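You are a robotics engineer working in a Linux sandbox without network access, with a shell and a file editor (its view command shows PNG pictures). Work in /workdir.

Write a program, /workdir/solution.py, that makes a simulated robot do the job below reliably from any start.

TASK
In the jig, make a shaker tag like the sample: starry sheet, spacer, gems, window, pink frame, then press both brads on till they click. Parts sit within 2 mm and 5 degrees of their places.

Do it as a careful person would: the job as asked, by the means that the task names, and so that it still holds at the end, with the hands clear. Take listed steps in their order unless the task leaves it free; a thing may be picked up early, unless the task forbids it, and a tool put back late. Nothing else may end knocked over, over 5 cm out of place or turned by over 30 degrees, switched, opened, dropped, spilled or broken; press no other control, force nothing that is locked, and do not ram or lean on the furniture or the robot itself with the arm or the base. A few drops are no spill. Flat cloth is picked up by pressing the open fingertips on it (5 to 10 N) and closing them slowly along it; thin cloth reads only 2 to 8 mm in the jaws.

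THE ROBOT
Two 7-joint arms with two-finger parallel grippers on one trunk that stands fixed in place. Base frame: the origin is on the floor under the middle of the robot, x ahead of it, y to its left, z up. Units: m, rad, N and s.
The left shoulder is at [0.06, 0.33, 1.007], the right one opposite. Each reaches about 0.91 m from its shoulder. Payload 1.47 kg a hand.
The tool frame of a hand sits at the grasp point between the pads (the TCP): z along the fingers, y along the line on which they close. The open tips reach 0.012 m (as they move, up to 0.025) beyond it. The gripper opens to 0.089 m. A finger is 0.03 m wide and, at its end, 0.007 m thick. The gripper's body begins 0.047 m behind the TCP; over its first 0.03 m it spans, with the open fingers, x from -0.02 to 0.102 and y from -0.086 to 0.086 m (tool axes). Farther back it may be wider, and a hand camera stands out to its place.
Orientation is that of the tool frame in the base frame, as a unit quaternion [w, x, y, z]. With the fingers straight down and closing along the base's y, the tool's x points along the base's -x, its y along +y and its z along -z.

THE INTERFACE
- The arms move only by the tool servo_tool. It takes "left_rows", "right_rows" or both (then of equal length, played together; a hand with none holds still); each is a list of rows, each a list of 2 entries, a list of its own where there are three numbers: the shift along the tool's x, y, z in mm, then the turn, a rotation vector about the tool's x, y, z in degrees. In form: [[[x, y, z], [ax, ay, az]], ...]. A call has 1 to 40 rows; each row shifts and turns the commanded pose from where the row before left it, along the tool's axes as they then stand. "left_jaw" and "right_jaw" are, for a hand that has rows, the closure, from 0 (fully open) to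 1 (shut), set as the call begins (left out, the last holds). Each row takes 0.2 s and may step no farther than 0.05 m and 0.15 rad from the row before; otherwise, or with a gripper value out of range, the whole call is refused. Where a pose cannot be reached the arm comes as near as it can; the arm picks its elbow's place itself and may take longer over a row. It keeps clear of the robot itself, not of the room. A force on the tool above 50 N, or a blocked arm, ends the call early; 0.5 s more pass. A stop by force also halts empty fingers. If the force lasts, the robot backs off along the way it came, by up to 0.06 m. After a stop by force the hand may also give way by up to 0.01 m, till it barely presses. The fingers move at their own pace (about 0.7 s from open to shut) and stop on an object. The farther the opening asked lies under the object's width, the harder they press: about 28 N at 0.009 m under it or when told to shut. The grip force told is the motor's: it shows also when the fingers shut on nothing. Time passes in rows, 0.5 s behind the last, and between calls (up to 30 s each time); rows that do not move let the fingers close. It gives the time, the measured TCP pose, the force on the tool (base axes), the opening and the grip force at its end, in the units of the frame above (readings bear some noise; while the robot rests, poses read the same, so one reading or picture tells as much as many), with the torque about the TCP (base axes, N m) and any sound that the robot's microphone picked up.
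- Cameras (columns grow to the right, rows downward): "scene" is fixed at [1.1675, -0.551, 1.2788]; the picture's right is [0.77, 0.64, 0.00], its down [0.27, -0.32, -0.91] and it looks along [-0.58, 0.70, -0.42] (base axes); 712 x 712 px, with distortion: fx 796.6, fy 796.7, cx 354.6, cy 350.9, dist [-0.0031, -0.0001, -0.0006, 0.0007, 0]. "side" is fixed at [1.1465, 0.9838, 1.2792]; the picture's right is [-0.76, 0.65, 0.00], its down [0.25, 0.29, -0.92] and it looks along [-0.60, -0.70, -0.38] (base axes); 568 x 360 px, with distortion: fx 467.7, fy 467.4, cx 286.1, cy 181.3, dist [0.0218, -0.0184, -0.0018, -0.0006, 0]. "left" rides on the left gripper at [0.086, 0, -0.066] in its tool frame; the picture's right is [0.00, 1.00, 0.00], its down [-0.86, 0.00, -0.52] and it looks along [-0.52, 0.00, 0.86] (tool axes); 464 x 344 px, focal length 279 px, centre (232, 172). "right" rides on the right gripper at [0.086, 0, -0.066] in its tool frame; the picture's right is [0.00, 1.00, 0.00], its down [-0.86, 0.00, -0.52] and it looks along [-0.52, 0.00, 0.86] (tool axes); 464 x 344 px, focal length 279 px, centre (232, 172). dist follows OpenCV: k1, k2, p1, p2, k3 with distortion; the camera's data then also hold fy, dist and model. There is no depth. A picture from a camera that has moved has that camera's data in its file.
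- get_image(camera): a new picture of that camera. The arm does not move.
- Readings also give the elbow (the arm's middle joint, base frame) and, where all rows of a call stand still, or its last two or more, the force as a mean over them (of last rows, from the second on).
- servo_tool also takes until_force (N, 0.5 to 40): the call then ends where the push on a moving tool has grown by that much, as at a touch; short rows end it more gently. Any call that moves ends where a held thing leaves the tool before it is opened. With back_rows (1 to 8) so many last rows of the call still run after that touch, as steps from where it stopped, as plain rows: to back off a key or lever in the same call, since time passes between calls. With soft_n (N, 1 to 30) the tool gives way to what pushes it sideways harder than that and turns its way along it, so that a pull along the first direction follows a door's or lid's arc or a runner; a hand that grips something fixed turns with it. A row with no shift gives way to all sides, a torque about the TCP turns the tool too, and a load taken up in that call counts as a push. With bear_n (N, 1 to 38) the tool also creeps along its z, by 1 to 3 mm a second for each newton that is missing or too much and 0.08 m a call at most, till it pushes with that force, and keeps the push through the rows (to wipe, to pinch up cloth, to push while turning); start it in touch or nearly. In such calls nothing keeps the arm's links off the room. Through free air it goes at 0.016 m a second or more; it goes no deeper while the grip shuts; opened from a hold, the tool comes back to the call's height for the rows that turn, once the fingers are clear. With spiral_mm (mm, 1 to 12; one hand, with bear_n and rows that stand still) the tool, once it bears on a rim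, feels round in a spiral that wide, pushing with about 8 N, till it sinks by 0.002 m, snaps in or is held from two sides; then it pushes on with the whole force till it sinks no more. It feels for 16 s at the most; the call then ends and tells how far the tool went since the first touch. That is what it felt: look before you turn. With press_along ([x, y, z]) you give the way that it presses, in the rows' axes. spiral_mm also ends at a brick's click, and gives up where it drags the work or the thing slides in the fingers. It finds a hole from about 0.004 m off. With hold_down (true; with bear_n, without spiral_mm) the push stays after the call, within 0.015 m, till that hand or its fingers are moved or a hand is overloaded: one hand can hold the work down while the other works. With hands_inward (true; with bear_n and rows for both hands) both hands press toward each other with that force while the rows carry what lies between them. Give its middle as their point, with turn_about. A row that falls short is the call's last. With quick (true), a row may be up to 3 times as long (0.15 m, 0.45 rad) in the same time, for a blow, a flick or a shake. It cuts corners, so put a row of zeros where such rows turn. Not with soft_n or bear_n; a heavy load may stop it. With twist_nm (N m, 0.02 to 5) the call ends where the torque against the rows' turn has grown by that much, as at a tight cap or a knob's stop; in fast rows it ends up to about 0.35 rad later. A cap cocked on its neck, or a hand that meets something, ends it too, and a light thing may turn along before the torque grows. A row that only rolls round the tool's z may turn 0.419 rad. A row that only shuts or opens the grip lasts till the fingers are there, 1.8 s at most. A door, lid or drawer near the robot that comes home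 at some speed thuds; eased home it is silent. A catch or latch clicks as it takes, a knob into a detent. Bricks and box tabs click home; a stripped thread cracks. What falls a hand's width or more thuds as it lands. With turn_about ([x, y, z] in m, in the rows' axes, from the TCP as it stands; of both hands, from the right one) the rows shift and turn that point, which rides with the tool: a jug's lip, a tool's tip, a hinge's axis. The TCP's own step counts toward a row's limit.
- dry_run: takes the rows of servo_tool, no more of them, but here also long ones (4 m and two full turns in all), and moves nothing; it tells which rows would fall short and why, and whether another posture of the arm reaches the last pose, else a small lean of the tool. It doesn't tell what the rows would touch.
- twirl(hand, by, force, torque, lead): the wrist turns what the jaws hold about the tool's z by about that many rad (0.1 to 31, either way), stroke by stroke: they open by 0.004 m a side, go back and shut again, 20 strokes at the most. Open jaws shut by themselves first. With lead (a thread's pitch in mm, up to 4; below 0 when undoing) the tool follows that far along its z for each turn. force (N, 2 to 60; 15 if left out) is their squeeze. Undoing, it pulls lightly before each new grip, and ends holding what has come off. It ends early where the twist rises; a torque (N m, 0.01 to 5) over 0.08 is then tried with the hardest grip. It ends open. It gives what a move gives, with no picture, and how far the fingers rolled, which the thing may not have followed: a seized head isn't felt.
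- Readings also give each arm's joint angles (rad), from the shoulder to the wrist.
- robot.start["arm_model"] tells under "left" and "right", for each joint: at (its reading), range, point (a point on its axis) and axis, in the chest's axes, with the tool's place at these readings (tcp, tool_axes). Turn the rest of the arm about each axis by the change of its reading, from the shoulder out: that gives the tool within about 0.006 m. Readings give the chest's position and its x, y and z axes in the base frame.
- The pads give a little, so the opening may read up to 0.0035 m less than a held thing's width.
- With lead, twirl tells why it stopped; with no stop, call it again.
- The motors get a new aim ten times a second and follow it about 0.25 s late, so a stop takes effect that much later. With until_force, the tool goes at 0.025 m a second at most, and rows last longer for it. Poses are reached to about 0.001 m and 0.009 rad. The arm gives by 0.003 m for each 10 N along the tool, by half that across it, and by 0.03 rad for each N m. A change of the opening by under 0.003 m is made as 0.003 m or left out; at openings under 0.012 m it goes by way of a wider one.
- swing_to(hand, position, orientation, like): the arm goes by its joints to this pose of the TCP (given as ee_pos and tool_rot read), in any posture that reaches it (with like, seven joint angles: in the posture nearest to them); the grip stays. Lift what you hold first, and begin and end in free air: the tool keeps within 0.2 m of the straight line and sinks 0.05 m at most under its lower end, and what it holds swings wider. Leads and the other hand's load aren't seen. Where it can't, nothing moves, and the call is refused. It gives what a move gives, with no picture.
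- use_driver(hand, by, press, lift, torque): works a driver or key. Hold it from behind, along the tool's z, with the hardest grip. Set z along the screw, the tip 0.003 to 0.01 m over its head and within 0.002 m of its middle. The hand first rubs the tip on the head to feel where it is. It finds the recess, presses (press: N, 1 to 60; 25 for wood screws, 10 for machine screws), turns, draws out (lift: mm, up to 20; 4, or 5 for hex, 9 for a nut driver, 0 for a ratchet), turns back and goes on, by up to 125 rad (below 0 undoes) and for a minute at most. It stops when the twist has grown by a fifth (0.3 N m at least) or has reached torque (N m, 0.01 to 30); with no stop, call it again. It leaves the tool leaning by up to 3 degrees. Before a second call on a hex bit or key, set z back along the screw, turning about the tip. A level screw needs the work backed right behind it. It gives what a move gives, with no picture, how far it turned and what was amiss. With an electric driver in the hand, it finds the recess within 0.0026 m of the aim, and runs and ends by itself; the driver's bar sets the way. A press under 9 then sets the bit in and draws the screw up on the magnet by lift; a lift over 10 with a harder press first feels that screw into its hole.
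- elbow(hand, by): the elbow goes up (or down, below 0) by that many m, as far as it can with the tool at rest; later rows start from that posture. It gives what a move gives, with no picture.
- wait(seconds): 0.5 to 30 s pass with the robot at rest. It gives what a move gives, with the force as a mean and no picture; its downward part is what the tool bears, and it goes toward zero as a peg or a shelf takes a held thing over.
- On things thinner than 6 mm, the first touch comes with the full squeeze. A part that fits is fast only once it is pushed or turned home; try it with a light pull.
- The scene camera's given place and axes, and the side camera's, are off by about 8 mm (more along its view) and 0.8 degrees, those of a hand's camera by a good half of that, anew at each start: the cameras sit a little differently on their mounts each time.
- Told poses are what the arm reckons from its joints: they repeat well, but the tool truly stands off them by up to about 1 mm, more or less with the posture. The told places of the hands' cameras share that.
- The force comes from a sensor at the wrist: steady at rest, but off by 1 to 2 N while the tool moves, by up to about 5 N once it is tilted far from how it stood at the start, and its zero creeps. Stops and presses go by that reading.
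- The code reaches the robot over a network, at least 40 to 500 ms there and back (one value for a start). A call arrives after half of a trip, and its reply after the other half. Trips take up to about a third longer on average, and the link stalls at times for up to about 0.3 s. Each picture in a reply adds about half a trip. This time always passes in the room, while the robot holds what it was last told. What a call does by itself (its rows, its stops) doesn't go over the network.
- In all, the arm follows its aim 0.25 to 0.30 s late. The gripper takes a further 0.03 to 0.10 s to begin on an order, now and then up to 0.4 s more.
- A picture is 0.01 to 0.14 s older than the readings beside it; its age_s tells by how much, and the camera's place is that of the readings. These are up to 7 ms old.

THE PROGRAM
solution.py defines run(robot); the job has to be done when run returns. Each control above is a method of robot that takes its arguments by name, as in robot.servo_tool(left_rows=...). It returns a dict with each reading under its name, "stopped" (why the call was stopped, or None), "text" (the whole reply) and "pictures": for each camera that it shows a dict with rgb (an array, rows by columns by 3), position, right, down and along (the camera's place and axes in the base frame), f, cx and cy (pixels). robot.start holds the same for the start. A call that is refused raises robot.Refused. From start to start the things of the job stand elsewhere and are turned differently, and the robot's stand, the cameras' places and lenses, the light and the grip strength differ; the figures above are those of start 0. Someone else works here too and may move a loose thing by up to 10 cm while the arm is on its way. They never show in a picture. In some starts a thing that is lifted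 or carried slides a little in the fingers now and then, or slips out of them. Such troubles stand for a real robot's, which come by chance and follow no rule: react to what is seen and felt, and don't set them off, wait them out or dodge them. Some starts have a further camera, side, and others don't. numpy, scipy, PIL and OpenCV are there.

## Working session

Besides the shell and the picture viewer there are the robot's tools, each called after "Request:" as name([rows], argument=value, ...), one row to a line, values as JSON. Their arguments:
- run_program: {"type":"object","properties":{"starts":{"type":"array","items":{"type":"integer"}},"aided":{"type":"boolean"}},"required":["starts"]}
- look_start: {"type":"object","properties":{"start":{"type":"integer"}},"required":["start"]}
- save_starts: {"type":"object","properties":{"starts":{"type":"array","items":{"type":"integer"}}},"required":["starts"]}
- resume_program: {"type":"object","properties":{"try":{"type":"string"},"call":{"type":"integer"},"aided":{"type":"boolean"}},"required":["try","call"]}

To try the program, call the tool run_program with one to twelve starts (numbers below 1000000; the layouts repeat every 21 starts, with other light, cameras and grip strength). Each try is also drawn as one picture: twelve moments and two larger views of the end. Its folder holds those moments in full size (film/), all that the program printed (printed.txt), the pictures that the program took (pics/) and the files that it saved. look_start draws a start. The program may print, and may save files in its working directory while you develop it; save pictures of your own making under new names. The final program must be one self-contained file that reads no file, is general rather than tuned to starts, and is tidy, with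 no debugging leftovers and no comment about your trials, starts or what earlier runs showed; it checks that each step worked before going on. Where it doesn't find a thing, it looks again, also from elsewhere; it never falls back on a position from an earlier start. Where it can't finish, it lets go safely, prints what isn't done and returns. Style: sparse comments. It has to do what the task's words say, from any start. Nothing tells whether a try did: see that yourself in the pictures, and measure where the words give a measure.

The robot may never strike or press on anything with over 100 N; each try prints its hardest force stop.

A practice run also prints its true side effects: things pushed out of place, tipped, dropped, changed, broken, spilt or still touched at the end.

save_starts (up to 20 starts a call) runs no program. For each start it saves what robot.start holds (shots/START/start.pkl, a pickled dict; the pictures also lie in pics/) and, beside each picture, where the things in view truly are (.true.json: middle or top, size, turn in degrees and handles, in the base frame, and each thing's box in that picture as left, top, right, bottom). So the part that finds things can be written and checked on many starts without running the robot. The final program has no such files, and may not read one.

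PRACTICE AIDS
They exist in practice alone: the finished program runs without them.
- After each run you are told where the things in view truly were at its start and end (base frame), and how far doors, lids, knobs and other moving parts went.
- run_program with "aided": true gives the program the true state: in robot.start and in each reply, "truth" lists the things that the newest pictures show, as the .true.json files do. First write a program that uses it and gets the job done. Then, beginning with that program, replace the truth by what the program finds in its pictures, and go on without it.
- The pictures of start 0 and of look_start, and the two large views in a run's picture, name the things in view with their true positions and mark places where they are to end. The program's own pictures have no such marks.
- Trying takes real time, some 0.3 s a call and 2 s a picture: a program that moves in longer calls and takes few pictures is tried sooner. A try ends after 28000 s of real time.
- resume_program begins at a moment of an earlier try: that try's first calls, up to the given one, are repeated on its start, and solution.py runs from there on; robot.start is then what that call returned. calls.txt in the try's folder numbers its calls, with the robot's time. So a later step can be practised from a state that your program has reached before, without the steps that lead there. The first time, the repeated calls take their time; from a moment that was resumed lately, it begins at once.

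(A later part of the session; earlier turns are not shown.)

```bash
cd /workdir; mkdir -p dev view; python3 -c "
import json,pickle
for i in range(21):
    s=pickle.load(open(f'shots/{i}/start.pkl','rb'))
    d={}
    for c in ['scene','side','left','right']:
        try: t=json.load(open(f'shots/{i}/pics/000_{c}.true.json'))['things']
        except: continue
        for k,x in enumerate(t): d[(x['name'],tuple(x['centre']))]=x
    print(i,s['left_ee_pos'],s['right_ee_pos'],s['chest position'],{c:p['rgb'].shape[:2] for c,p in s['pictures'].items()},s['pictures']['scene']['position'])
    for k,x in d.items(): print('    ',x['name'],x['centre'],x['size'],x['yaw'],x['foot_top_z'])
"
```

```text
0 [0.3307, 0.6251, 1.0909] [0.4445, -0.1285, 1.0531] [0.0, 0.0001, 1.007] {'scene': (712, 712), 'right': (344, 464), 'left': (344, 464), 'side': (360, 568)} [ 1.1675 -0.551   1.2788]
     starry sheet [0.683, -0.118, 0.773] [0.056, 0.15, 0.002] -70.0 [0.772, 0.774]
     thick spacer [0.646, 0.428, 0.778] [0.056, 0.15, 0.012] -67.0 [0.772, 0.784]
     clear window [0.653, -0.033, 0.773] [0.056, 0.15, 0.002] -70.0 [0.772, 0.774]
     front frame [0.681, 0.345, 0.773] [0.056, 0.15, 0.003] -67.0 [0.772, 0.775]
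     red gem [0.659, 0.256, 0.768] [0.02, 0.02, 0.011] -67.0 [0.763, 0.774]
     gold gem [0.76, 0.299, 0.768] [0.02, 0.02, 0.011] -67.0 [0.763, 0.774]
     green gem [0.709, 0.278, 0.768] [0.02, 0.02, 0.011] -67.0 [0.763, 0.774]
     brass brad [0.68, -0.197, 0.769] [0.015, 0.015, 0.012] -70.0 [0.763, 0.774]
     brass brad [0.736, -0.176, 0.769] [0.015, 0.015, 0.012] -70.0 [0.763, 0.774]
     brad tray [0.678, -0.104, 0.765] [0.24, 0.19, 0.013] -70.0 [0.759, 0.772]
1 [0.3722, 0.1229, 1.085] [0.4009, -0.2312, 1.0755] [0.0001, -0.0001, 1.0069] {'scene': (712, 712), 'right': (344, 464), 'left': (344, 464), 'side': (360, 568)} [0.9695 0.7498 1.2735]
     starry sheet [0.61, -0.192, 0.773] [0.056, 0.15, 0.002] -86.0 [0.772, 0.774]
     thick spacer [0.641, 0.343, 0.778] [0.056, 0.15, 0.012] -90.0 [0.772, 0.784]
     clear window [0.605, -0.102, 0.773] [0.056, 0.15, 0.002] -86.0 [0.772, 0.774]
     front frame [0.641, 0.253, 0.773] [0.056, 0.15, 0.003] -90.0 [0.772, 0.775]
     red gem [0.585, 0.18, 0.768] [0.02, 0.02, 0.011] -90.0 [0.763, 0.774]
     gold gem [0.695, 0.179, 0.768] [0.02, 0.02, 0.011] -90.0 [0.763, 0.774]
     green gem [0.64, 0.18, 0.768] [0.02, 0.02, 0.011] -90.0 [0.763, 0.774]
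     brass brad [0.585, -0.266, 0.769] [0.015, 0.015, 0.012] -86.0 [0.763, 0.774]
     brass brad [0.645, -0.262, 0.769] [0.015, 0.015, 0.012] -86.0 [0.763, 0.774]
     brad tray [0.609, -0.177, 0.765] [0.24, 0.19, 0.013] -86.0 [0.759, 0.772]
     tag back [0.651, 0.07, 0.78] [0.056, 0.172, 0.031] -90.0 [0.765, 0.795]
     tag jig [0.645, 0.07, 0.764] [0.11, 0.2, 0.01] -90.0 [0.759, 0.768]
     gem tray [0.641, 0.268, 0.765] [0.24, 0.19, 0.013] -90.0 [0.759, 0.772]
2 [0.3106, 0.6421, 1.0956] [0.3892, -0.5578, 1.0847] [0.0, -0.0001, 1.0071] {'scene': (712, 712), 'right': (344, 464), 'left': (344, 464), 'side': (360, 568)} [0.586  0.3333 2.0534]
     starry sheet [0.718, -0.06, 0.773] [0.056, 0.15, 0.002] -80.0 [0.772, 0.774]
     thick spacer [0.693, 0.461, 0.778] [0.056, 0.15, 0.012] -97.0 [0.772, 0.784]
     clear window [0.702, 0.028, 0.773] [0.056, 0.15, 0.002] -80.0 [0.772, 0.774]
     front frame [0.683, 0.371, 0.773] [0.056, 0.15, 0.003] -97.0 [0.772, 0.775]
     red gem [0.62, 0.305, 0.768] [0.02, 0.02, 0.011] -97.0 [0.763, 0.774]
     gold gem [0.729, 0.292, 0.768] [0.02, 0.02, 0.011] -97.0 [0.763, 0.774]
     green gem [0.674, 0.299, 0.768] [0.02, 0.02, 0.011] -97.0 [0.763, 0.774]
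     brass brad [0.702, -0.138, 0.769] [0.015, 0.015, 0.012] -80.0 [0.763, 0.774]
     brass brad [0.761, -0.127, 0.769] [0.015, 0.015, 0.012] -80.0 [0.763, 0.774]
3 [0.4103, 0.2133, 1.0863] [0.406, -0.2216, 1.088] [-0.0001, 0.0002, 1.007] {'scene': (712, 712), 'right': (344, 464), 'left': (344, 464), 'side': (360, 568)} [0.7508 0.3507 1.7927]
     starry sheet [0.653, -0.184, 0.773] [0.056, 0.15, 0.002] -79.0 [0.772, 0.774]
     thick spacer [0.618, 0.376, 0.778] [0.056, 0.15, 0.012] -73.0 [0.772, 0.784]
     clear window [0.636, -0.096, 0.773] [0.056, 0.15, 0.002] -79.0 [0.772, 0.774]
     front frame [0.644, 0.29, 0.773] [0.056, 0.15, 0.003] -73.0 [0.772, 0.775]
     red gem [0.613, 0.204, 0.768] [0.02, 0.02, 0.011] -73.0 [0.763, 0.774]
     gold gem [0.718, 0.236, 0.768] [0.02, 0.02, 0.011] -73.0 [0.763, 0.774]
     green gem [0.666, 0.22, 0.768] [0.02, 0.02, 0.011] -73.0 [0.763, 0.774]
     brass brad [0.638, -0.261, 0.769] [0.015, 0.015, 0.012] -79.0 [0.763, 0.774]
     brass brad [0.697, -0.25, 0.769] [0.015, 0.015, 0.012] -79.0 [0.763, 0.774]
     gem tray [0.64, 0.304, 0.765] [0.24, 0.19, 0.013] -73.0 [0.759, 0.772]
     brad tray [0.65, -0.169, 0.765] [0.24, 0.19, 0.013] -79.0 [0.759, 0.772]
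     tag back [0.701, 0.07, 0.78] [0.056, 0.172, 0.031] -90.0 [0.765, 0.795]
4 [0.3505, 0.6063, 1.1082] [0.4421, -0.1389, 1.0582] [-0.0001, 0.0, 1.0072] {'scene': (712, 712), 'right': (344, 464), 'left': (344, 464), 'side': (360, 568)} [ 1.2832 -0.7384  1.169 ]
     starry sheet [0.648, -0.171, 0.773] [0.056, 0.15, 0.002] -73.0 [0.772, 0.774]
     thick spacer [0.7, 0.39, 0.778] [0.056, 0.15, 0.012] -92.0 [0.772, 0.784]
     clear window [0.622, -0.085, 0.773] [0.056, 0.15, 0.002] -73.0 [0.772, 0.774]
     front frame [0.697, 0.3, 0.773] [0.056, 0.15, 0.003] -92.0 [0.772, 0.775]
     red gem [0.64, 0.229, 0.768] [0.02, 0.02, 0.011] -92.0 [0.763, 0.774]
     gold gem [0.75, 0.225, 0.768] [0.02, 0.02, 0.011] -92.0 [0.763, 0.774]
     green gem [0.695, 0.227, 0.768] [0.02, 0.02, 0.011] -92.0 [0.763, 0.774]
     brass brad [0.64, -0.249, 0.769] [0.015, 0.015, 0.012] -73.0 [0.763, 0.774]
     brass brad [0.697, -0.232, 0.769] [0.015, 0.015, 0.012] -73.0 [0.763, 0.774]
     brad tray [0.643, -0.156, 0.765] [0.24, 0.19, 0.013] -73.0 [0.759, 0.772]
     tag back [0.701, 0.07, 0.78] [0.056, 0.172, 0.031] -90.0 [0.765, 0.795]
     tag jig [0.695, 0.07, 0.764] [0.11, 0.2, 0.01] -90.0 [0.759, 0.768]
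5 [0.4829, 0.2521, 1.0142] [0.3859, -0.5625, 1.0642] [0.0001, -0.0001, 1.007] {'scene': (712, 712), 'right': (344, 464), 'left': (344, 464), 'side': (360, 568)} [-0.0224  0.0193  1.4917]
     starry sheet [0.718, -0.107, 0.773] [0.056, 0.15, 0.002] -74.0 [0.772, 0.774]
     thick spacer [0.722, 0.485, 0.778] [0.056, 0.15, 0.012] -109.0 [0.772, 0.784]
     clear window [0.693, -0.02, 0.773] [0.056, 0.15, 0.002] -74.0 [0.772, 0.774]
     front frame [0.693, 0.399, 0.773] [0.056, 0.15, 0.003] -109.0 [0.772, 0.775]
     red gem [0.617, 0.348, 0.768] [0.02, 0.02, 0.011] -109.0 [0.763, 0.774]
     gold gem [0.721, 0.313, 0.768] [0.02, 0.02, 0.011] -109.0 [0.763, 0.774]
     green gem [0.669, 0.33, 0.768] [0.02, 0.02, 0.011] -109.0 [0.763, 0.774]
     brass brad [0.71, -0.185, 0.769] [0.015, 0.015, 0.012] -74.0 [0.763, 0.774]
     brass brad [0.767, -0.169, 0.769] [0.015, 0.015, 0.012] -74.0 [0.763, 0.774]
     tag back [0.701, 0.17, 0.78] [0.056, 0.172, 0.031] -90.0 [0.765, 0.795]
     tag jig [0.695, 0.17, 0.764] [0.11, 0.2, 0.01] -90.0 [0.759, 0.768]
     gem tray [0.697, 0.414, 0.765] [0.24, 0.19, 0.013] -109.0 [0.759, 0.772]
6 [0.4449, 0.126, 1.0061] [0.3926, -0.2445, 1.042] [-0.0002, -0.0002, 1.007] {'scene': (712, 712), 'right': (344, 464), 'left': (344, 464), 'side': (360, 568)} [ 1.1496 -0.4904  1.3986]
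     starry sheet [0.617, -0.265, 0.773] [0.056, 0.15, 0.002] -77.0 [0.772, 0.774]
     thick spacer [0.587, 0.256, 0.778] [0.056, 0.15, 0.012] -80.0 [0.772, 0.784]
     clear window [0.596, -0.177, 0.773] [0.056, 0.15, 0.002] -77.0 [0.772, 0.774]
     front frame [0.603, 0.167, 0.773] [0.056, 0.15, 0.003] -80.0 [0.772, 0.775]
     red gem [0.562, 0.086, 0.768] [0.02, 0.02, 0.011] -80.0 [0.763, 0.774]
     gold gem [0.67, 0.106, 0.768] [0.02, 0.02, 0.011] -80.0 [0.763, 0.774]
     green gem [0.616, 0.096, 0.768] [0.02, 0.02, 0.011] -80.0 [0.763, 0.774]
     brass brad [0.604, -0.343, 0.769] [0.015, 0.015, 0.012] -77.0 [0.763, 0.774]
     brass brad [0.663, -0.329, 0.769] [0.015, 0.015, 0.012] -77.0 [0.763, 0.774]
     gem tray [0.6, 0.182, 0.765] [0.24, 0.19, 0.013] -80.0 [0.759, 0.772]
     tag back [0.651, -0.03, 0.78] [0.056, 0.172, 0.031] -90.0 [0.765, 0.795]
     tag jig [0.645, -0.03, 0.764] [0.11, 0.2, 0.01] -90.0 [0.759, 0.768]
     brad tray [0.613, -0.25, 0.765] [0.24, 0.19, 0.013] -77.0 [0.759, 0.772]
7 [0.3548, 0.6011, 1.02] [0.4342, -0.1595, 1.0502] [-0.0001, -0.0001, 1.007] {'scene': (712, 712), 'right': (344, 464), 'left': (344, 464), 'side': (360, 568)} [0.6154 0.111  1.9304]
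     starry sheet [0.695, -0.175, 0.773] [0.056, 0.15, 0.002] -83.0 [0.772, 0.774]
     thick spacer [0.671, 0.368, 0.778] [0.056, 0.15, 0.012] -71.0 [0.772, 0.784]
     clear window [0.683, -0.086, 0.773] [0.056, 0.15, 0.002] -83.0 [0.772, 0.774]
     front frame [0.7, 0.283, 0.773] [0.056, 0.15, 0.003] -71.0 [0.772, 0.775]
     red gem [0.671, 0.196, 0.768] [0.02, 0.02, 0.011] -71.0 [0.763, 0.774]
     gold gem [0.775, 0.231, 0.768] [0.02, 0.02, 0.011] -71.0 [0.763, 0.774]
     green gem [0.723, 0.214, 0.768] [0.02, 0.02, 0.011] -71.0 [0.763, 0.774]
     brass brad [0.674, -0.252, 0.769] [0.015, 0.015, 0.012] -83.0 [0.763, 0.774]
     brass brad [0.734, -0.244, 0.769] [0.015, 0.015, 0.012] -83.0 [0.763, 0.774]
     brad tray [0.693, -0.16, 0.765] [0.24, 0.19, 0.013] -83.0 [0.759, 0.772]
8 [0.5002, 0.1084, 1.0088] [0.37, -0.2785, 1.0942] [-0.0001, 0.0001, 1.007] {'scene': (712, 712), 'right': (344, 464), 'left': (344, 464), 'side': (360, 568)} [ 0.6225 -0.0839  1.8277]
     starry sheet [0.703, -0.3, 0.773] [0.056, 0.15, 0.002] -110.0 [0.772, 0.774]
     thick spacer [0.723, 0.249, 0.778] [0.056, 0.15, 0.012] -97.0 [0.772, 0.784]
     clear window [0.733, -0.215, 0.773] [0.056, 0.15, 0.002] -110.0 [0.772, 0.774]
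     front frame [0.712, 0.159, 0.773] [0.056, 0.15, 0.003] -97.0 [0.772, 0.775]
     red gem [0.649, 0.093, 0.768] [0.02, 0.02, 0.011] -97.0 [0.763, 0.774]
     gold gem [0.758, 0.08, 0.768] [0.02, 0.02, 0.011] -97.0 [0.763, 0.774]
     green gem [0.704, 0.087, 0.768] [0.02, 0.02, 0.011] -97.0 [0.763, 0.774]
     brass brad [0.65, -0.359, 0.769] [0.015, 0.015, 0.012] -110.0 [0.763, 0.774]
     brass brad [0.706, -0.379, 0.769] [0.015, 0.015, 0.012] -110.0 [0.763, 0.774]
     gem tray [0.714, 0.174, 0.765] [0.24, 0.19, 0.013] -97.0 [0.759, 0.772]
     tag back [0.751, -0.03, 0.78] [0.056, 0.172, 0.031] -90.0 [0.765, 0.795]
     tag jig [0.745, -0.03, 0.764] [0.11, 0.2, 0.01] -90.0 [0.759, 0.768]
9 [0.452, 0.2855, 1.0257] [0.3801, -0.0929, 1.0942] [0.0, 0.0001, 1.007] {'scene': (712, 712), 'right': (344, 464), 'left': (344, 464), 'side': (360, 568)} [ 0.4419 -0.2252  1.7874]
     starry sheet [0.657, -0.132, 0.773] [0.056, 0.15, 0.002] -106.0 [0.772, 0.774]
     thick spacer [0.621, 0.444, 0.778] [0.056, 0.15, 0.012] -79.0 [0.772, 0.784]
     clear window [0.682, -0.045, 0.773] [0.056, 0.15, 0.002] -106.0 [0.772, 0.774]
     front frame [0.638, 0.356, 0.773] [0.056, 0.15, 0.003] -79.0 [0.772, 0.775]
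     red gem [0.598, 0.274, 0.768] [0.02, 0.02, 0.011] -79.0 [0.763, 0.774]
     gold gem [0.706, 0.294, 0.768] [0.02, 0.02, 0.011] -79.0 [0.763, 0.774]
     green gem [0.652, 0.284, 0.768] [0.02, 0.02, 0.011] -79.0 [0.763, 0.774]
     brass brad [0.608, -0.194, 0.769] [0.015, 0.015, 0.012] -106.0 [0.763, 0.774]
     brass brad [0.666, -0.21, 0.769] [0.015, 0.015, 0.012] -106.0 [0.763, 0.774]
     gem tray [0.635, 0.37, 0.765] [0.24, 0.19, 0.013] -79.0 [0.759, 0.772]
     tag back [0.701, 0.12, 0.78] [0.056, 0.172, 0.031] -90.0 [0.765, 0.795]
     tag jig [0.695, 0.12, 0.764] [0.11, 0.2, 0.01] -90.0 [0.759, 0.768]
     brad tray [0.661, -0.117, 0.765] [0.24, 0.19, 0.013] -106.0 [0.759, 0.772]
10 [0.4349, 0.159, 1.0489] [0.4113, -0.2121, 1.0488] [-0.0, -0.0001, 1.0071] {'scene': (712, 712), 'right': (344, 464), 'left': (344, 464), 'side': (360, 568)} [1.0674 0.5346 1.6307]
     starry sheet [0.707, -0.196, 0.773] [0.056, 0.15, 0.002] -91.0 [0.772, 0.774]
     thick spacer [0.687, 0.398, 0.778] [0.056, 0.15, 0.012] -106.0 [0.772, 0.784]
     clear window [0.708, -0.106, 0.773] [0.056, 0.15, 0.002] -91.0 [0.772, 0.774]
     front frame [0.662, 0.311, 0.773] [0.056, 0.15, 0.003] -106.0 [0.772, 0.775]
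     red gem [0.589, 0.256, 0.768] [0.02, 0.02, 0.011] -106.0 [0.763, 0.774]
     gold gem [0.695, 0.226, 0.768] [0.02, 0.02, 0.011] -106.0 [0.763, 0.774]
     green gem [0.642, 0.241, 0.768] [0.02, 0.02, 0.011] -106.0 [0.763, 0.774]
     brass brad [0.676, -0.269, 0.769] [0.015, 0.015, 0.012] -91.0 [0.763, 0.774]
     brass brad [0.736, -0.269, 0.769] [0.015, 0.015, 0.012] -91.0 [0.763, 0.774]
     tag back [0.701, 0.07, 0.78] [0.056, 0.172, 0.031] -90.0 [0.765, 0.795]
     tag jig [0.695, 0.07, 0.764] [0.11, 0.2, 0.01] -90.0 [0.759, 0.768]
     gem tray [0.667, 0.326, 0.765] [0.24, 0.19, 0.013] -106.0 [0.759, 0.772]
     brad tray [0.707, -0.181, 0.765] [0.24, 0.19, 0.013] -91.0 [0.759, 0.772]
11 [0.447, 0.6711, 1.0482] [0.4153, -0.2041, 1.0625] [-0.0, -0.0002, 1.007] {'scene': (712, 712), 'right': (344, 464), 'left': (344, 464), 'side': (360, 568)} [-1.3300e-02  9.0000e-04  1.5016e+00]
     starry sheet [0.667, -0.198, 0.773] [0.056, 0.15, 0.002] -121.0 [0.772, 0.774]
     thick spacer [0.632, 0.372, 0.778] [0.056, 0.15, 0.012] -77.0 [0.772, 0.784]
     clear window [0.714, -0.122, 0.773] [0.056, 0.15, 0.002] -121.0 [0.772, 0.774]
     front frame [0.653, 0.284, 0.773] [0.056, 0.15, 0.003] -77.0 [0.772, 0.775]
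     red gem [0.616, 0.201, 0.768] [0.02, 0.02, 0.011] -77.0 [0.763, 0.774]
     gold gem [0.723, 0.226, 0.768] [0.02, 0.02, 0.011] -77.0 [0.763, 0.774]
     green gem [0.669, 0.213, 0.768] [0.02, 0.02, 0.011] -77.0 [0.763, 0.774]
     brass brad [0.603, -0.245, 0.769] [0.015, 0.015, 0.012] -121.0 [0.763, 0.774]
     brass brad [0.654, -0.276, 0.769] [0.015, 0.015, 0.012] -121.0 [0.763, 0.774]
     brad tray [0.674, -0.186, 0.765] [0.24, 0.19, 0.013] -121.0 [0.759, 0.772]
12 [0.3516, 0.6044, 1.1016] [0.3548, -0.6016, 1.1035] [-0.0002, 0.0001, 1.0071] {'scene': (712, 712), 'right': (344, 464), 'left': (344, 464), 'side': (360, 568)} [ 0.5772 -0.2041  2.0629]
     starry sheet [0.695, -0.182, 0.773] [0.056, 0.15, 0.002] -75.0 [0.772, 0.774]
     thick spacer [0.709, 0.384, 0.778] [0.056, 0.15, 0.012] -105.0 [0.772, 0.784]
     clear window [0.671, -0.095, 0.773] [0.056, 0.15, 0.002] -75.0 [0.772, 0.774]
     front frame [0.686, 0.297, 0.773] [0.056, 0.15, 0.003] -105.0 [0.772, 0.775]
     red gem [0.614, 0.24, 0.768] [0.02, 0.02, 0.011] -105.0 [0.763, 0.774]
     gold gem [0.721, 0.212, 0.768] [0.02, 0.02, 0.011] -105.0 [0.763, 0.774]
     green gem [0.667, 0.226, 0.768] [0.02, 0.02, 0.011] -105.0 [0.763, 0.774]
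     brass brad [0.684, -0.26, 0.769] [0.015, 0.015, 0.012] -75.0 [0.763, 0.774]
     brass brad [0.742, -0.244, 0.769] [0.015, 0.015, 0.012] -75.0 [0.763, 0.774]
13 [0.3806, 0.5705, 1.0989] [0.4157, -0.2036, 1.0766] [-0.0002, -0.0, 1.0069] {'scene': (712, 712), 'right': (344, 464), 'left': (344, 464), 'side': (360, 568)} [-0.0242  0.0127  1.4878]
     starry sheet [0.678, -0.257, 0.773] [0.056, 0.15, 0.002] -96.0 [0.772, 0.774]
     thick spacer [0.665, 0.313, 0.778] [0.056, 0.15, 0.012] -73.0 [0.772, 0.784]
     clear window [0.688, -0.168, 0.773] [0.056, 0.15, 0.002] -96.0 [0.772, 0.774]
     front frame [0.692, 0.227, 0.773] [0.056, 0.15, 0.003] -73.0 [0.772, 0.775]
     red gem [0.661, 0.141, 0.768] [0.02, 0.02, 0.011] -73.0 [0.763, 0.774]
     gold gem [0.766, 0.173, 0.768] [0.02, 0.02, 0.011] -73.0 [0.763, 0.774]
     green gem [0.713, 0.157, 0.768] [0.02, 0.02, 0.011] -73.0 [0.763, 0.774]
     brass brad [0.64, -0.327, 0.769] [0.015, 0.015, 0.012] -96.0 [0.763, 0.774]
     brass brad [0.7, -0.333, 0.769] [0.015, 0.015, 0.012] -96.0 [0.763, 0.774]
     brad tray [0.68, -0.242, 0.765] [0.24, 0.19, 0.013] -96.0 [0.759, 0.772]
14 [0.3844, 0.0746, 1.0929] [0.406, -0.2224, 1.0841] [-0.0, 0.0, 1.0069] {'scene': (712, 712), 'right': (344, 464), 'left': (344, 464), 'side': (360, 568)} [ 0.7854 -0.356   1.8158]
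     starry sheet [0.632, -0.278, 0.773] [0.056, 0.15, 0.002] -62.0 [0.772, 0.774]
     thick spacer [0.577, 0.268, 0.778] [0.056, 0.15, 0.012] -56.0 [0.772, 0.784]
     clear window [0.589, -0.199, 0.773] [0.056, 0.15, 0.002] -62.0 [0.772, 0.774]
     front frame [0.628, 0.194, 0.773] [0.056, 0.15, 0.003] -56.0 [0.772, 0.775]
     red gem [0.623, 0.103, 0.768] [0.02, 0.02, 0.011] -56.0 [0.763, 0.774]
     gold gem [0.714, 0.165, 0.768] [0.02, 0.02, 0.011] -56.0 [0.763, 0.774]
     green gem [0.669, 0.134, 0.768] [0.02, 0.02, 0.011] -56.0 [0.763, 0.774]
     brass brad [0.641, -0.356, 0.769] [0.015, 0.015, 0.012] -62.0 [0.763, 0.774]
     brass brad [0.693, -0.328, 0.769] [0.015, 0.015, 0.012] -62.0 [0.763, 0.774]
     brad tray [0.625, -0.265, 0.765] [0.24, 0.19, 0.013] -62.0 [0.759, 0.772]
     gem tray [0.619, 0.206, 0.765] [0.24, 0.19, 0.013] -56.0 [0.759, 0.772]
     tag back [0.651, -0.03, 0.78] [0.056, 0.172, 0.031] -90.0 [0.765, 0.795]
     tag jig [0.645, -0.03, 0.764] [0.11, 0.2, 0.01] -90.0 [0.759, 0.768]
15 [0.4582, 0.2255, 1.0223] [0.3656, -0.1407, 1.081] [0.0001, -0.0001, 1.007] {'scene': (712, 712), 'right': (344, 464), 'left': (344, 464), 'side': (360, 568)} [1.1454 0.5489 1.5449]
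     starry sheet [0.676, -0.116, 0.773] [0.056, 0.15, 0.002] -97.0 [0.772, 0.774]
     thick spacer [0.661, 0.427, 0.778] [0.056, 0.15, 0.012] -89.0 [0.772, 0.784]
     clear window [0.688, -0.026, 0.773] [0.056, 0.15, 0.002] -97.0 [0.772, 0.774]
     front frame [0.663, 0.337, 0.773] [0.056, 0.15, 0.003] -89.0 [0.772, 0.775]
     red gem [0.609, 0.262, 0.768] [0.02, 0.02, 0.011] -89.0 [0.763, 0.774]
     gold gem [0.719, 0.265, 0.768] [0.02, 0.02, 0.011] -89.0 [0.763, 0.774]
     green gem [0.664, 0.264, 0.768] [0.02, 0.02, 0.011] -89.0 [0.763, 0.774]
     brass brad [0.637, -0.184, 0.769] [0.015, 0.015, 0.012] -97.0 [0.763, 0.774]
     brass brad [0.697, -0.192, 0.769] [0.015, 0.015, 0.012] -97.0 [0.763, 0.774]
     gem tray [0.662, 0.352, 0.765] [0.24, 0.19, 0.013] -89.0 [0.759, 0.772]
     tag back [0.701, 0.12, 0.78] [0.056, 0.172, 0.031] -90.0 [0.765, 0.795]
     tag jig [0.695, 0.12, 0.764] [0.11, 0.2, 0.01] -90.0 [0.759, 0.768]
     brad tray [0.678, -0.101, 0.765] [0.24, 0.19, 0.013] -97.0 [0.759, 0.772]
16 [0.4902, 0.3484, 1.0127] [0.3848, -0.0727, 1.0995] [0.0, -0.0001, 1.007] {'scene': (712, 712), 'right': (344, 464), 'left': (344, 464), 'side': (360, 568)} [-0.027   0.0106  1.4845]
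     starry sheet [0.651, -0.091, 0.773] [0.056, 0.15, 0.002] -103.0 [0.772, 0.774]
     thick spacer [0.722, 0.474, 0.778] [0.056, 0.15, 0.012] -101.0 [0.772, 0.784]
     clear window [0.672, -0.004, 0.773] [0.056, 0.15, 0.002] -103.0 [0.772, 0.774]
     front frame [0.705, 0.386, 0.773] [0.056, 0.15, 0.003] -101.0 [0.772, 0.775]
     red gem [0.637, 0.324, 0.768] [0.02, 0.02, 0.011] -101.0 [0.763, 0.774]
     gold gem [0.746, 0.304, 0.768] [0.02, 0.02, 0.011] -101.0 [0.763, 0.774]
     green gem [0.691, 0.314, 0.768] [0.02, 0.02, 0.011] -101.0 [0.763, 0.774]
     brass brad [0.606, -0.155, 0.769] [0.015, 0.015, 0.012] -103.0 [0.763, 0.774]
     brass brad [0.664, -0.169, 0.769] [0.015, 0.015, 0.012] -103.0 [0.763, 0.774]
     gem tray [0.708, 0.401, 0.765] [0.24, 0.19, 0.013] -101.0 [0.759, 0.772]
     tag back [0.701, 0.17, 0.78] [0.056, 0.172, 0.031] -90.0 [0.765, 0.795]
     tag jig [0.695, 0.17, 0.764] [0.11, 0.2, 0.01] -90.0 [0.759, 0.768]
     brad tray [0.655, -0.077, 0.765] [0.24, 0.19, 0.013] -103.0 [0.759, 0.772]
17 [0.4349, 0.1569, 1.0209] [0.3966, -0.2388, 1.09] [-0.0001, 0.0001, 1.007] {'scene': (712, 712), 'right': (344, 464), 'left': (344, 464), 'side': (360, 568)} [ 0.6537 -0.2462  1.7638]
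     starry sheet [0.671, -0.258, 0.773] [0.056, 0.15, 0.002] -98.0 [0.772, 0.774]
     thick spacer [0.717, 0.274, 0.778] [0.056, 0.15, 0.012] -107.0 [0.772, 0.784]
     clear window [0.685, -0.169, 0.773] [0.056, 0.15, 0.002] -98.0 [0.772, 0.774]
     front frame [0.69, 0.188, 0.773] [0.056, 0.15, 0.003] -107.0 [0.772, 0.775]
     red gem [0.616, 0.135, 0.768] [0.02, 0.02, 0.011] -107.0 [0.763, 0.774]
     gold gem [0.721, 0.102, 0.768] [0.02, 0.02, 0.011] -107.0 [0.763, 0.774]
     green gem [0.669, 0.119, 0.768] [0.02, 0.02, 0.011] -107.0 [0.763, 0.774]
     brass brad [0.631, -0.326, 0.769] [0.015, 0.015, 0.012] -98.0 [0.763, 0.774]
     brass brad [0.69, -0.335, 0.769] [0.015, 0.015, 0.012] -98.0 [0.763, 0.774]
     gem tray [0.695, 0.203, 0.765] [0.24, 0.19, 0.013] -107.0 [0.759, 0.772]
     brad tray [0.674, -0.243, 0.765] [0.24, 0.19, 0.013] -98.0 [0.759, 0.772]
     tag back [0.751, -0.03, 0.78] [0.056, 0.172, 0.031] -90.0 [0.765, 0.795]
     tag jig [0.745, -0.03, 0.764] [0.11, 0.2, 0.01] -90.0 [0.759, 0.768]
18 [0.4258, 0.1821, 1.0769] [0.4311, -0.1658, 1.0206] [-0.0, 0.0, 1.0069] {'scene': (712, 712), 'right': (344, 464), 'left': (344, 464), 'side': (360, 568)} [ 0.931  -0.6605  1.1473]
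     starry sheet [0.655, -0.128, 0.773] [0.056, 0.15, 0.002] -68.0 [0.772, 0.774]
     thick spacer [0.72, 0.434, 0.778] [0.056, 0.15, 0.012] -107.0 [0.772, 0.784]
     clear window [0.622, -0.044, 0.773] [0.056, 0.15, 0.002] -68.0 [0.772, 0.774]
     front frame [0.694, 0.348, 0.773] [0.056, 0.15, 0.003] -107.0 [0.772, 0.775]
     red gem [0.62, 0.295, 0.768] [0.02, 0.02, 0.011] -107.0 [0.763, 0.774]
     gold gem [0.725, 0.262, 0.768] [0.02, 0.02, 0.011] -107.0 [0.763, 0.774]
     green gem [0.673, 0.279, 0.768] [0.02, 0.02, 0.011] -107.0 [0.763, 0.774]
     brass brad [0.654, -0.207, 0.769] [0.015, 0.015, 0.012] -68.0 [0.763, 0.774]
     brass brad [0.71, -0.185, 0.769] [0.015, 0.015, 0.012] -68.0 [0.763, 0.774]
     brad tray [0.65, -0.114, 0.765] [0.24, 0.19, 0.013] -68.0 [0.759, 0.772]
     tag back [0.701, 0.12, 0.78] [0.056, 0.172, 0.031] -90.0 [0.765, 0.795]
     tag jig [0.695, 0.12, 0.764] [0.11, 0.2, 0.01] -90.0 [0.759, 0.768]
19 [0.453, 0.0946, 1.0163] [0.458, -0.2656, 1.0081] [-0.0001, -0.0, 1.007] {'scene': (712, 712), 'right': (344, 464), 'left': (344, 464), 'side': (360, 568)} [ 0.5068 -0.2127  1.7768]
     starry sheet [0.595, -0.253, 0.773] [0.056, 0.15, 0.002] -85.0 [0.772, 0.774]
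     thick spacer [0.645, 0.317, 0.778] [0.056, 0.15, 0.012] -106.0 [0.772, 0.784]
     clear window [0.586, -0.164, 0.773] [0.056, 0.15, 0.002] -85.0 [0.772, 0.774]
     front frame [0.62, 0.231, 0.773] [0.056, 0.15, 0.003] -106.0 [0.772, 0.775]
     red gem [0.547, 0.176, 0.768] [0.02, 0.02, 0.011] -106.0 [0.763, 0.774]
     gold gem [0.652, 0.145, 0.768] [0.02, 0.02, 0.011] -106.0 [0.763, 0.774]
     green gem [0.599, 0.161, 0.768] [0.02, 0.02, 0.011] -106.0 [0.763, 0.774]
     brass brad [0.571, -0.329, 0.769] [0.015, 0.015, 0.012] -85.0 [0.763, 0.774]
     brass brad [0.631, -0.323, 0.769] [0.015, 0.015, 0.012] -85.0 [0.763, 0.774]
     brad tray [0.593, -0.238, 0.765] [0.24, 0.19, 0.013] -85.0 [0.759, 0.772]
     tag back [0.651, 0.02, 0.78] [0.056, 0.172, 0.031] -90.0 [0.765, 0.795]
     tag jig [0.645, 0.02, 0.764] [0.11, 0.2, 0.01] -90.0 [0.759, 0.768]
     gem tray [0.624, 0.245, 0.765] [0.24, 0.19, 0.013] -106.0 [0.759, 0.772]
20 [0.3705, 0.2778, 1.1083] [0.3763, -0.1078, 1.0705] [-0.0, 0.0001, 1.007] {'scene': (712, 712), 'right': (344, 464), 'left': (344, 464), 'side': (360, 568)} [0.7235 0.1429 1.8503]
     starry sheet [0.647, -0.081, 0.773] [0.056, 0.15, 0.002] -107.0 [0.772, 0.774]
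     thick spacer [0.645, 0.49, 0.778] [0.056, 0.15, 0.012] -71.0 [0.772, 0.784]
     clear window [0.673, 0.005, 0.773] [0.056, 0.15, 0.002] -107.0 [0.772, 0.774]
     front frame [0.674, 0.405, 0.773] [0.056, 0.15, 0.003] -71.0 [0.772, 0.775]
     red gem [0.645, 0.318, 0.768] [0.02, 0.02, 0.011] -71.0 [0.763, 0.774]
     gold gem [0.749, 0.353, 0.768] [0.02, 0.02, 0.011] -71.0 [0.763, 0.774]
     green gem [0.697, 0.336, 0.768] [0.02, 0.02, 0.011] -71.0 [0.763, 0.774]
     brass brad [0.597, -0.143, 0.769] [0.015, 0.015, 0.012] -107.0 [0.763, 0.774]
     brass brad [0.655, -0.16, 0.769] [0.015, 0.015, 0.012] -107.0 [0.763, 0.774]
     brad tray [0.651, -0.067, 0.765] [0.24, 0.19, 0.013] -107.0 [0.759, 0.772]
```

```bash
cd /workdir; python3 -c "
import cv2,numpy as np
for g in range(2):
    ims=[cv2.resize(cv2.imread(f'shots/{i}/pics/000_scene.png'),(500,500),interpolation=cv2.INTER_AREA) for i in range(g*12,g*12+12)]
    for k,im in enumerate(ims): cv2.putText(im,str(g*12+k),(5,25),0,1,(0,255,255),2)
    cv2.imwrite(f'view/scene{g}.png',np.vstack([np.hstack(ims[r*4:r*4+4]) for r in range(3)]))
"
```

```text
(no output)
```

View /workdir/view/scene0.png

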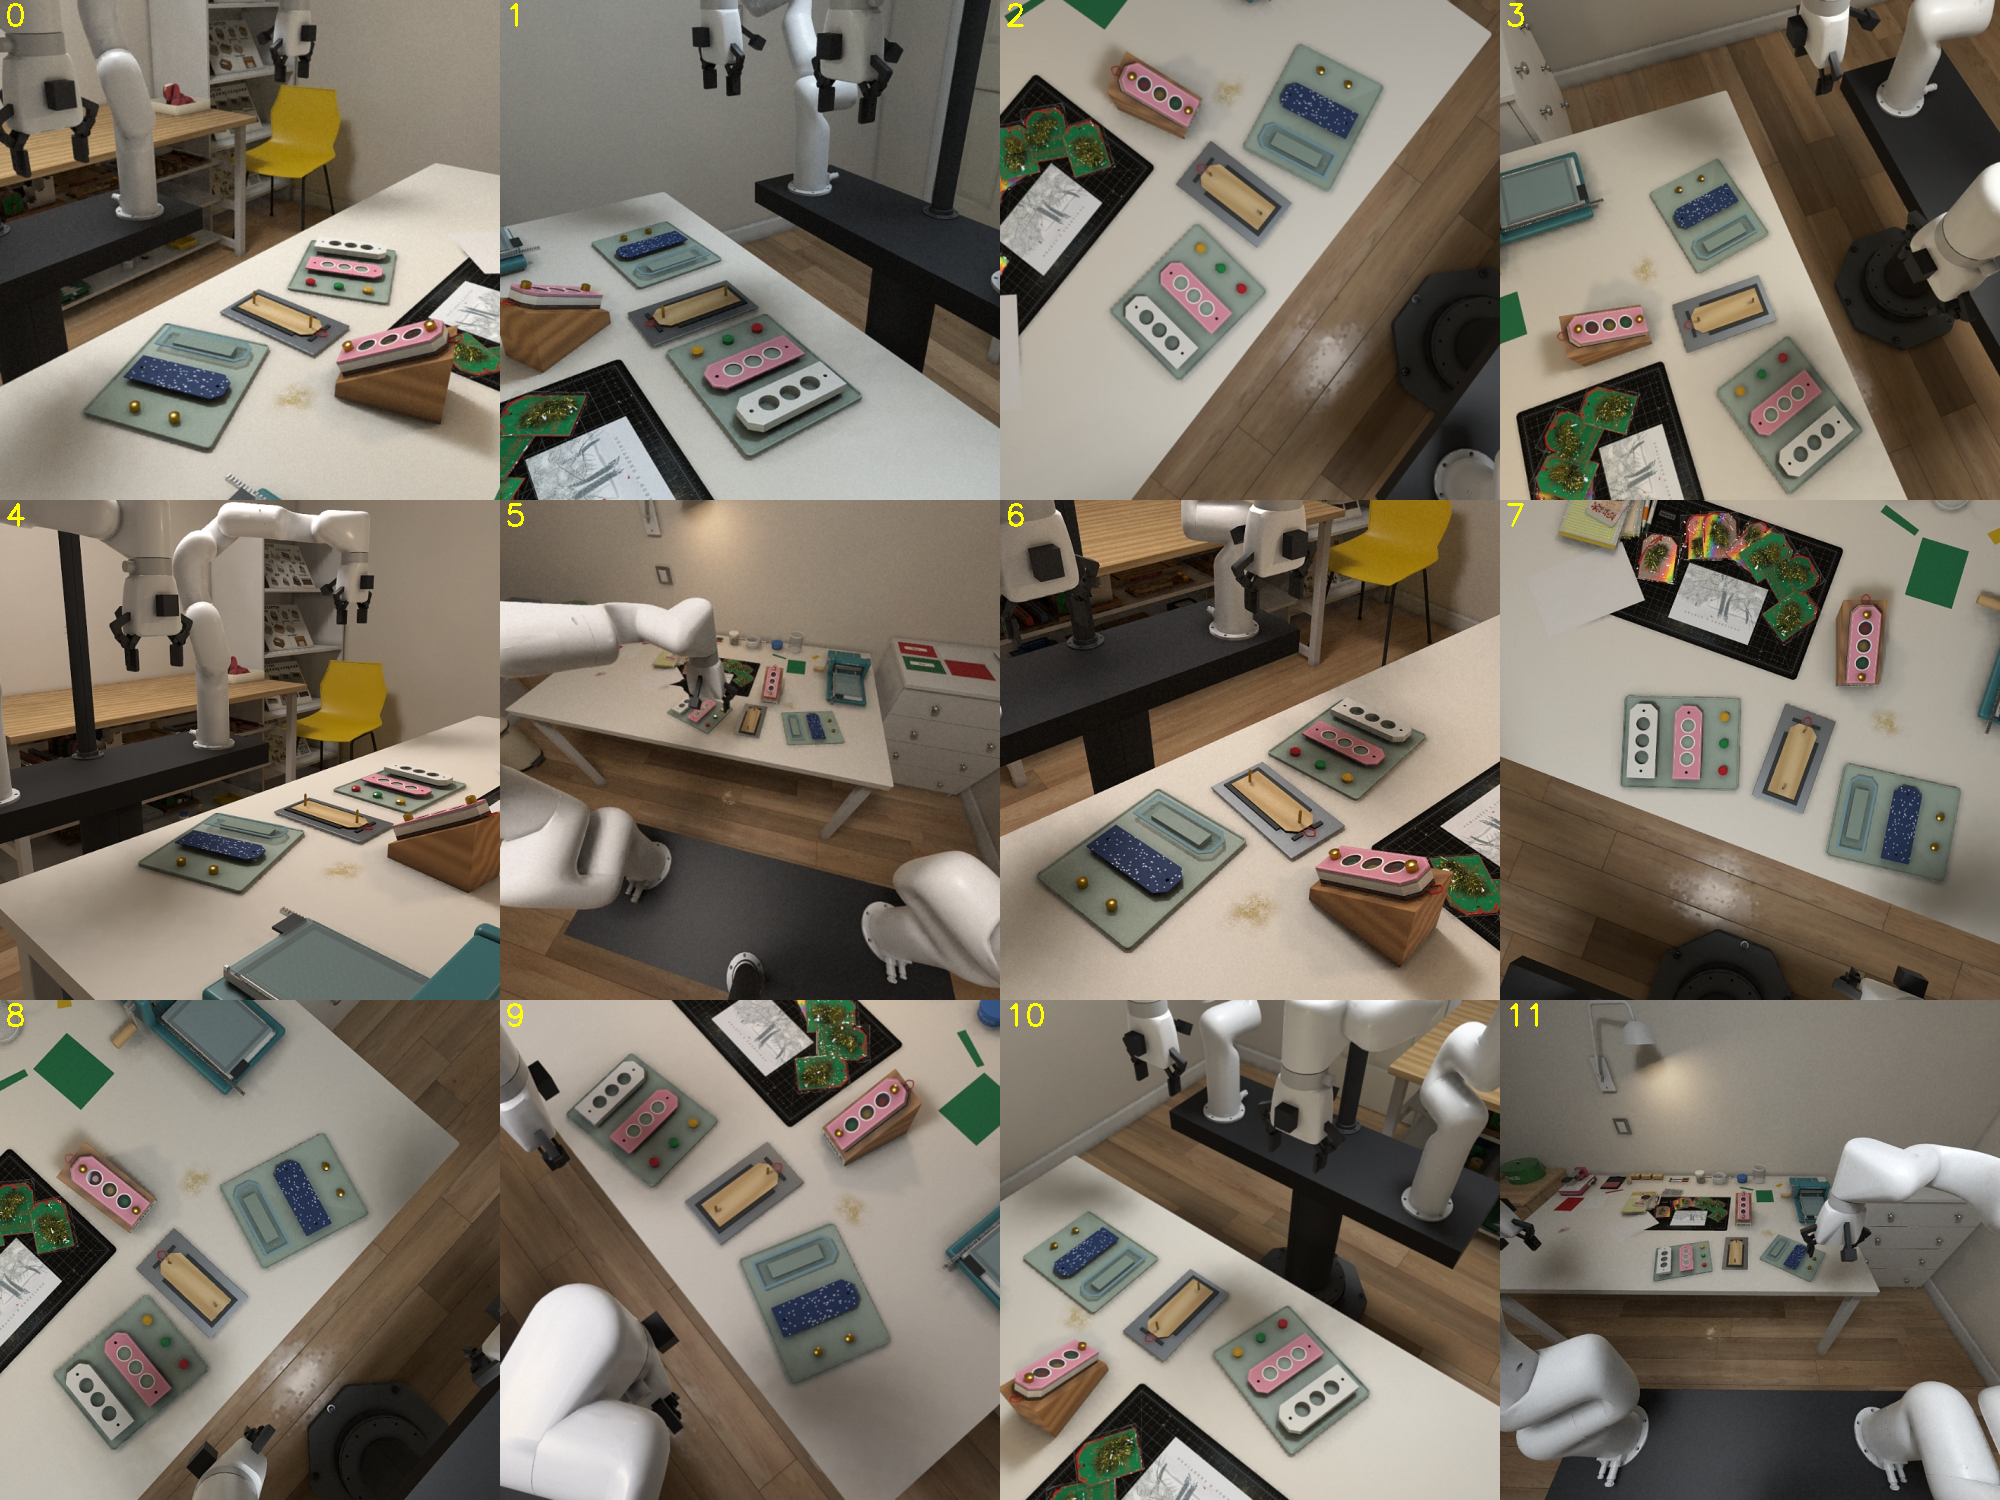

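View /workdir/view/scene1.png

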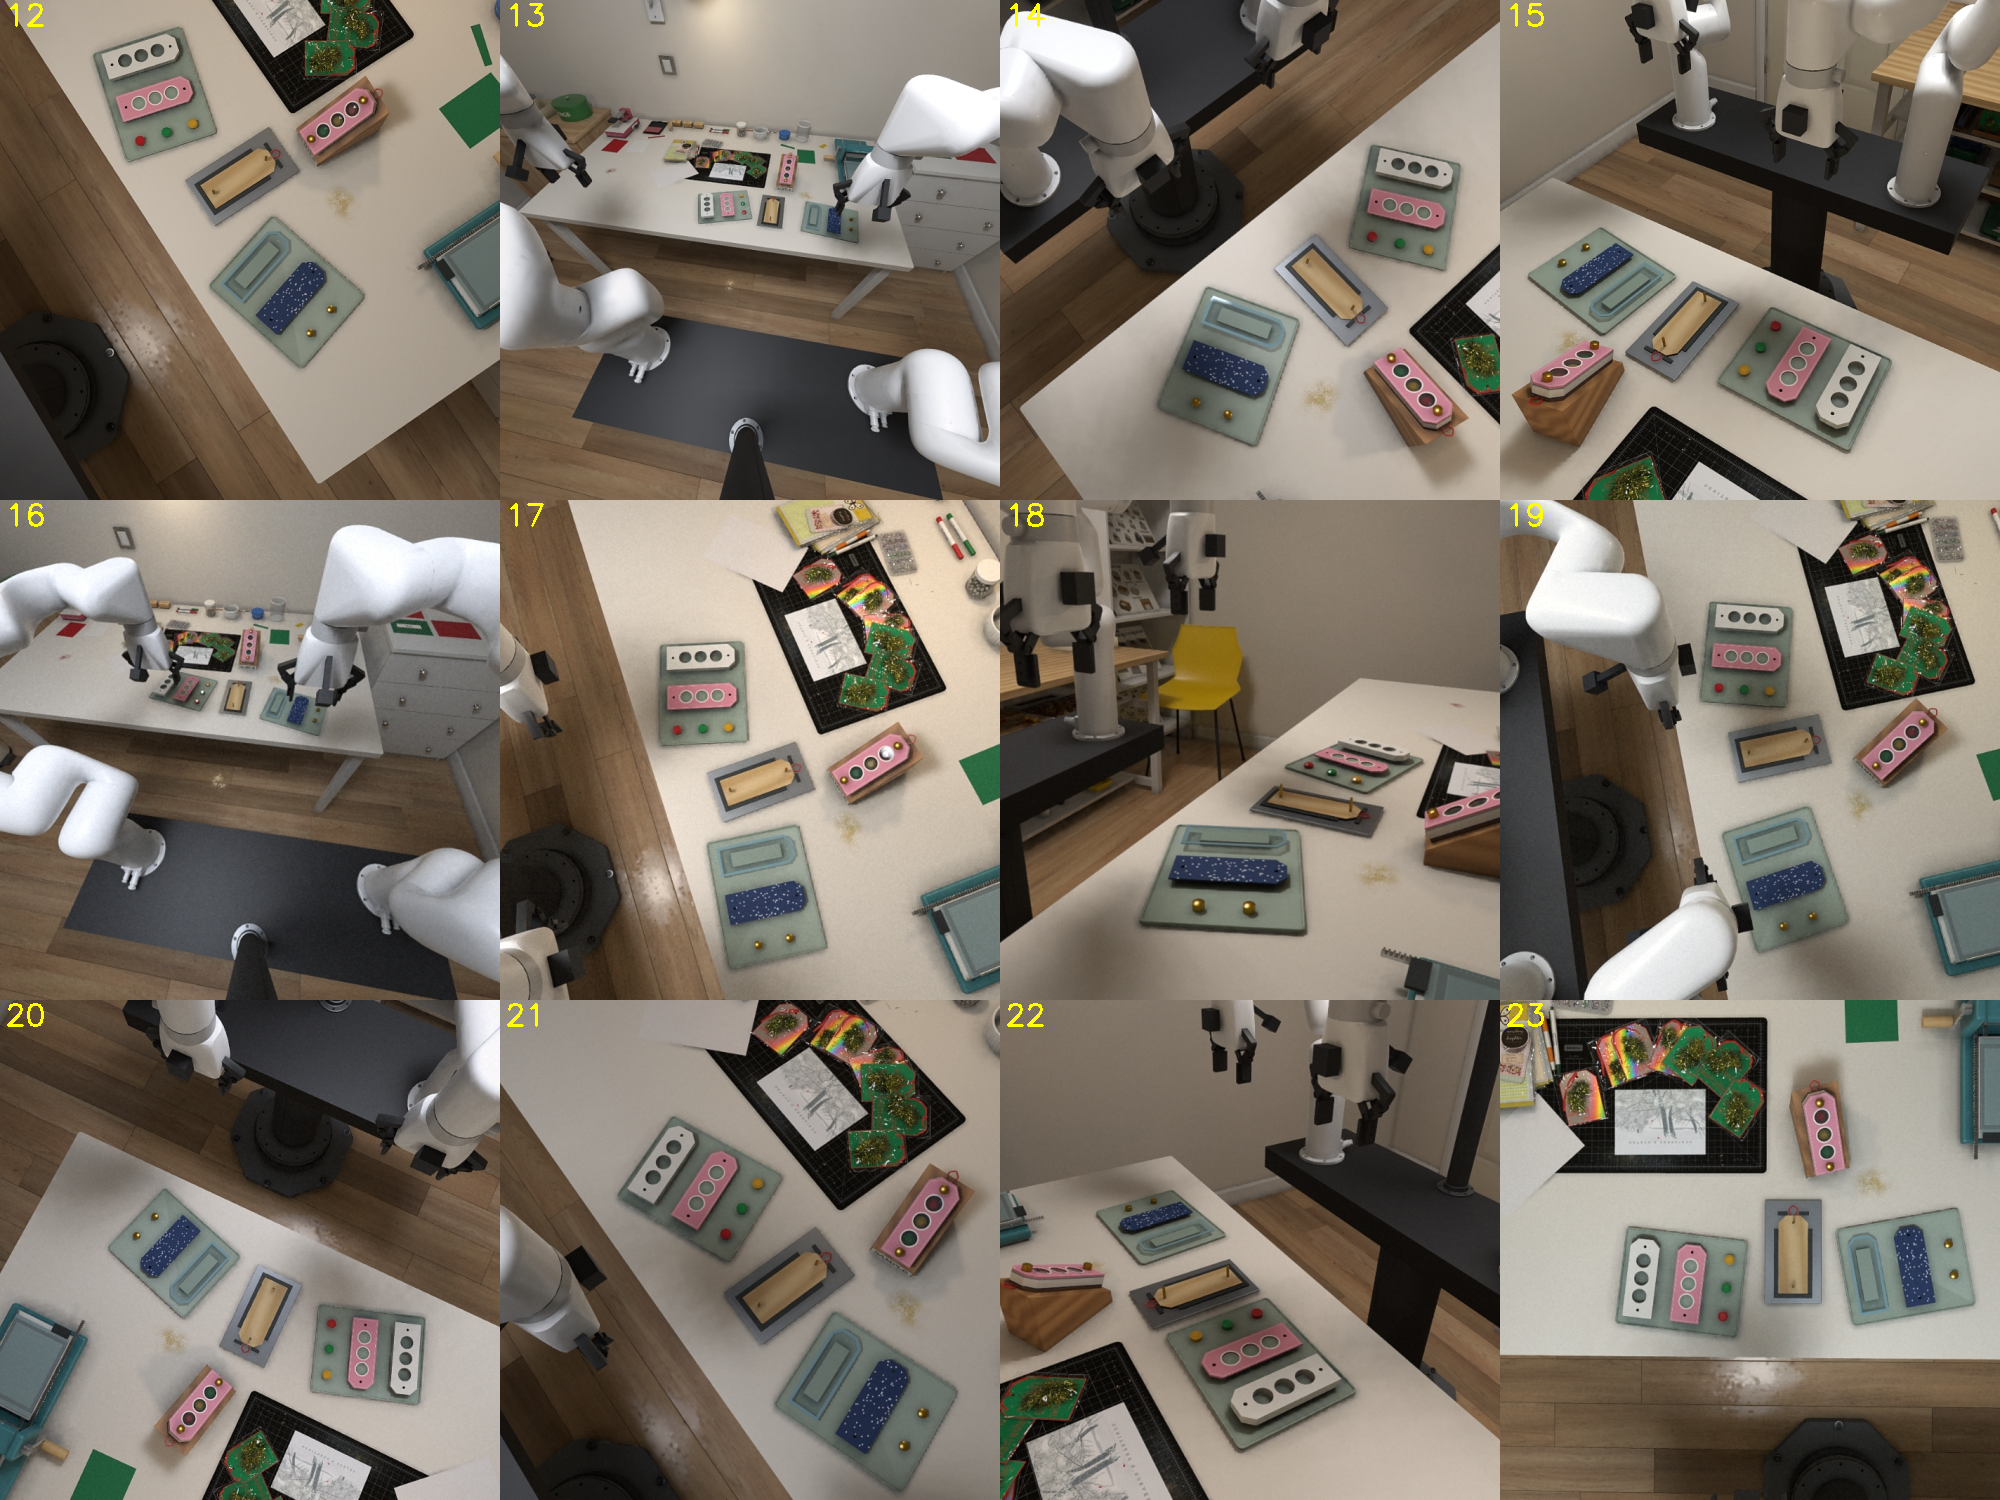

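Request:
look_start(start=23)

```text
time_s: 0.0
left_ee_pos: [0.3928, 0.2443, 1.1078]
left_tool_rot: [0.0, 0.0, 1.0, -0.001]
left_contact_force: [0.0, 0.0, 0.0]
left_torque: [0.0, 0.0, 0.0]
left_opening: 0.0888
left_grip_force: 0.2
left_joint angles: [1.049, -0.559, -0.565, 2.053, -0.286, 1.574, -2.588]
left_elbow: [0.0259, 0.4462, 1.2789]
right_ee_pos: [0.4842, -0.6239, 1.0254]
right_tool_rot: [-0.001, 0.0, 1.0, 0.0]
right_contact_force: [0.0, 0.0, 0.0]
right_torque: [0.0, 0.0, 0.0]
right_opening: 0.0888
right_grip_force: 0.0
right_joint angles: [-0.36, 0.133, -0.265, 1.717, 0.035, 1.297, 2.51]
right_elbow: [0.139, -0.3739, 1.291]
chest position: [0.0002, -0.0002, 1.0071]
chest axes: [[1.0, 0.0, 0.0], [0.0, 1.0, 0.0], [0.0, 0.0, 1.0]]
pictures: runs/003_start23/pics/000_scene.png, runs/003_start23/pics/000_right.png, runs/003_start23/pics/000_left.png, runs/003_start23/pics/000_side.png
```

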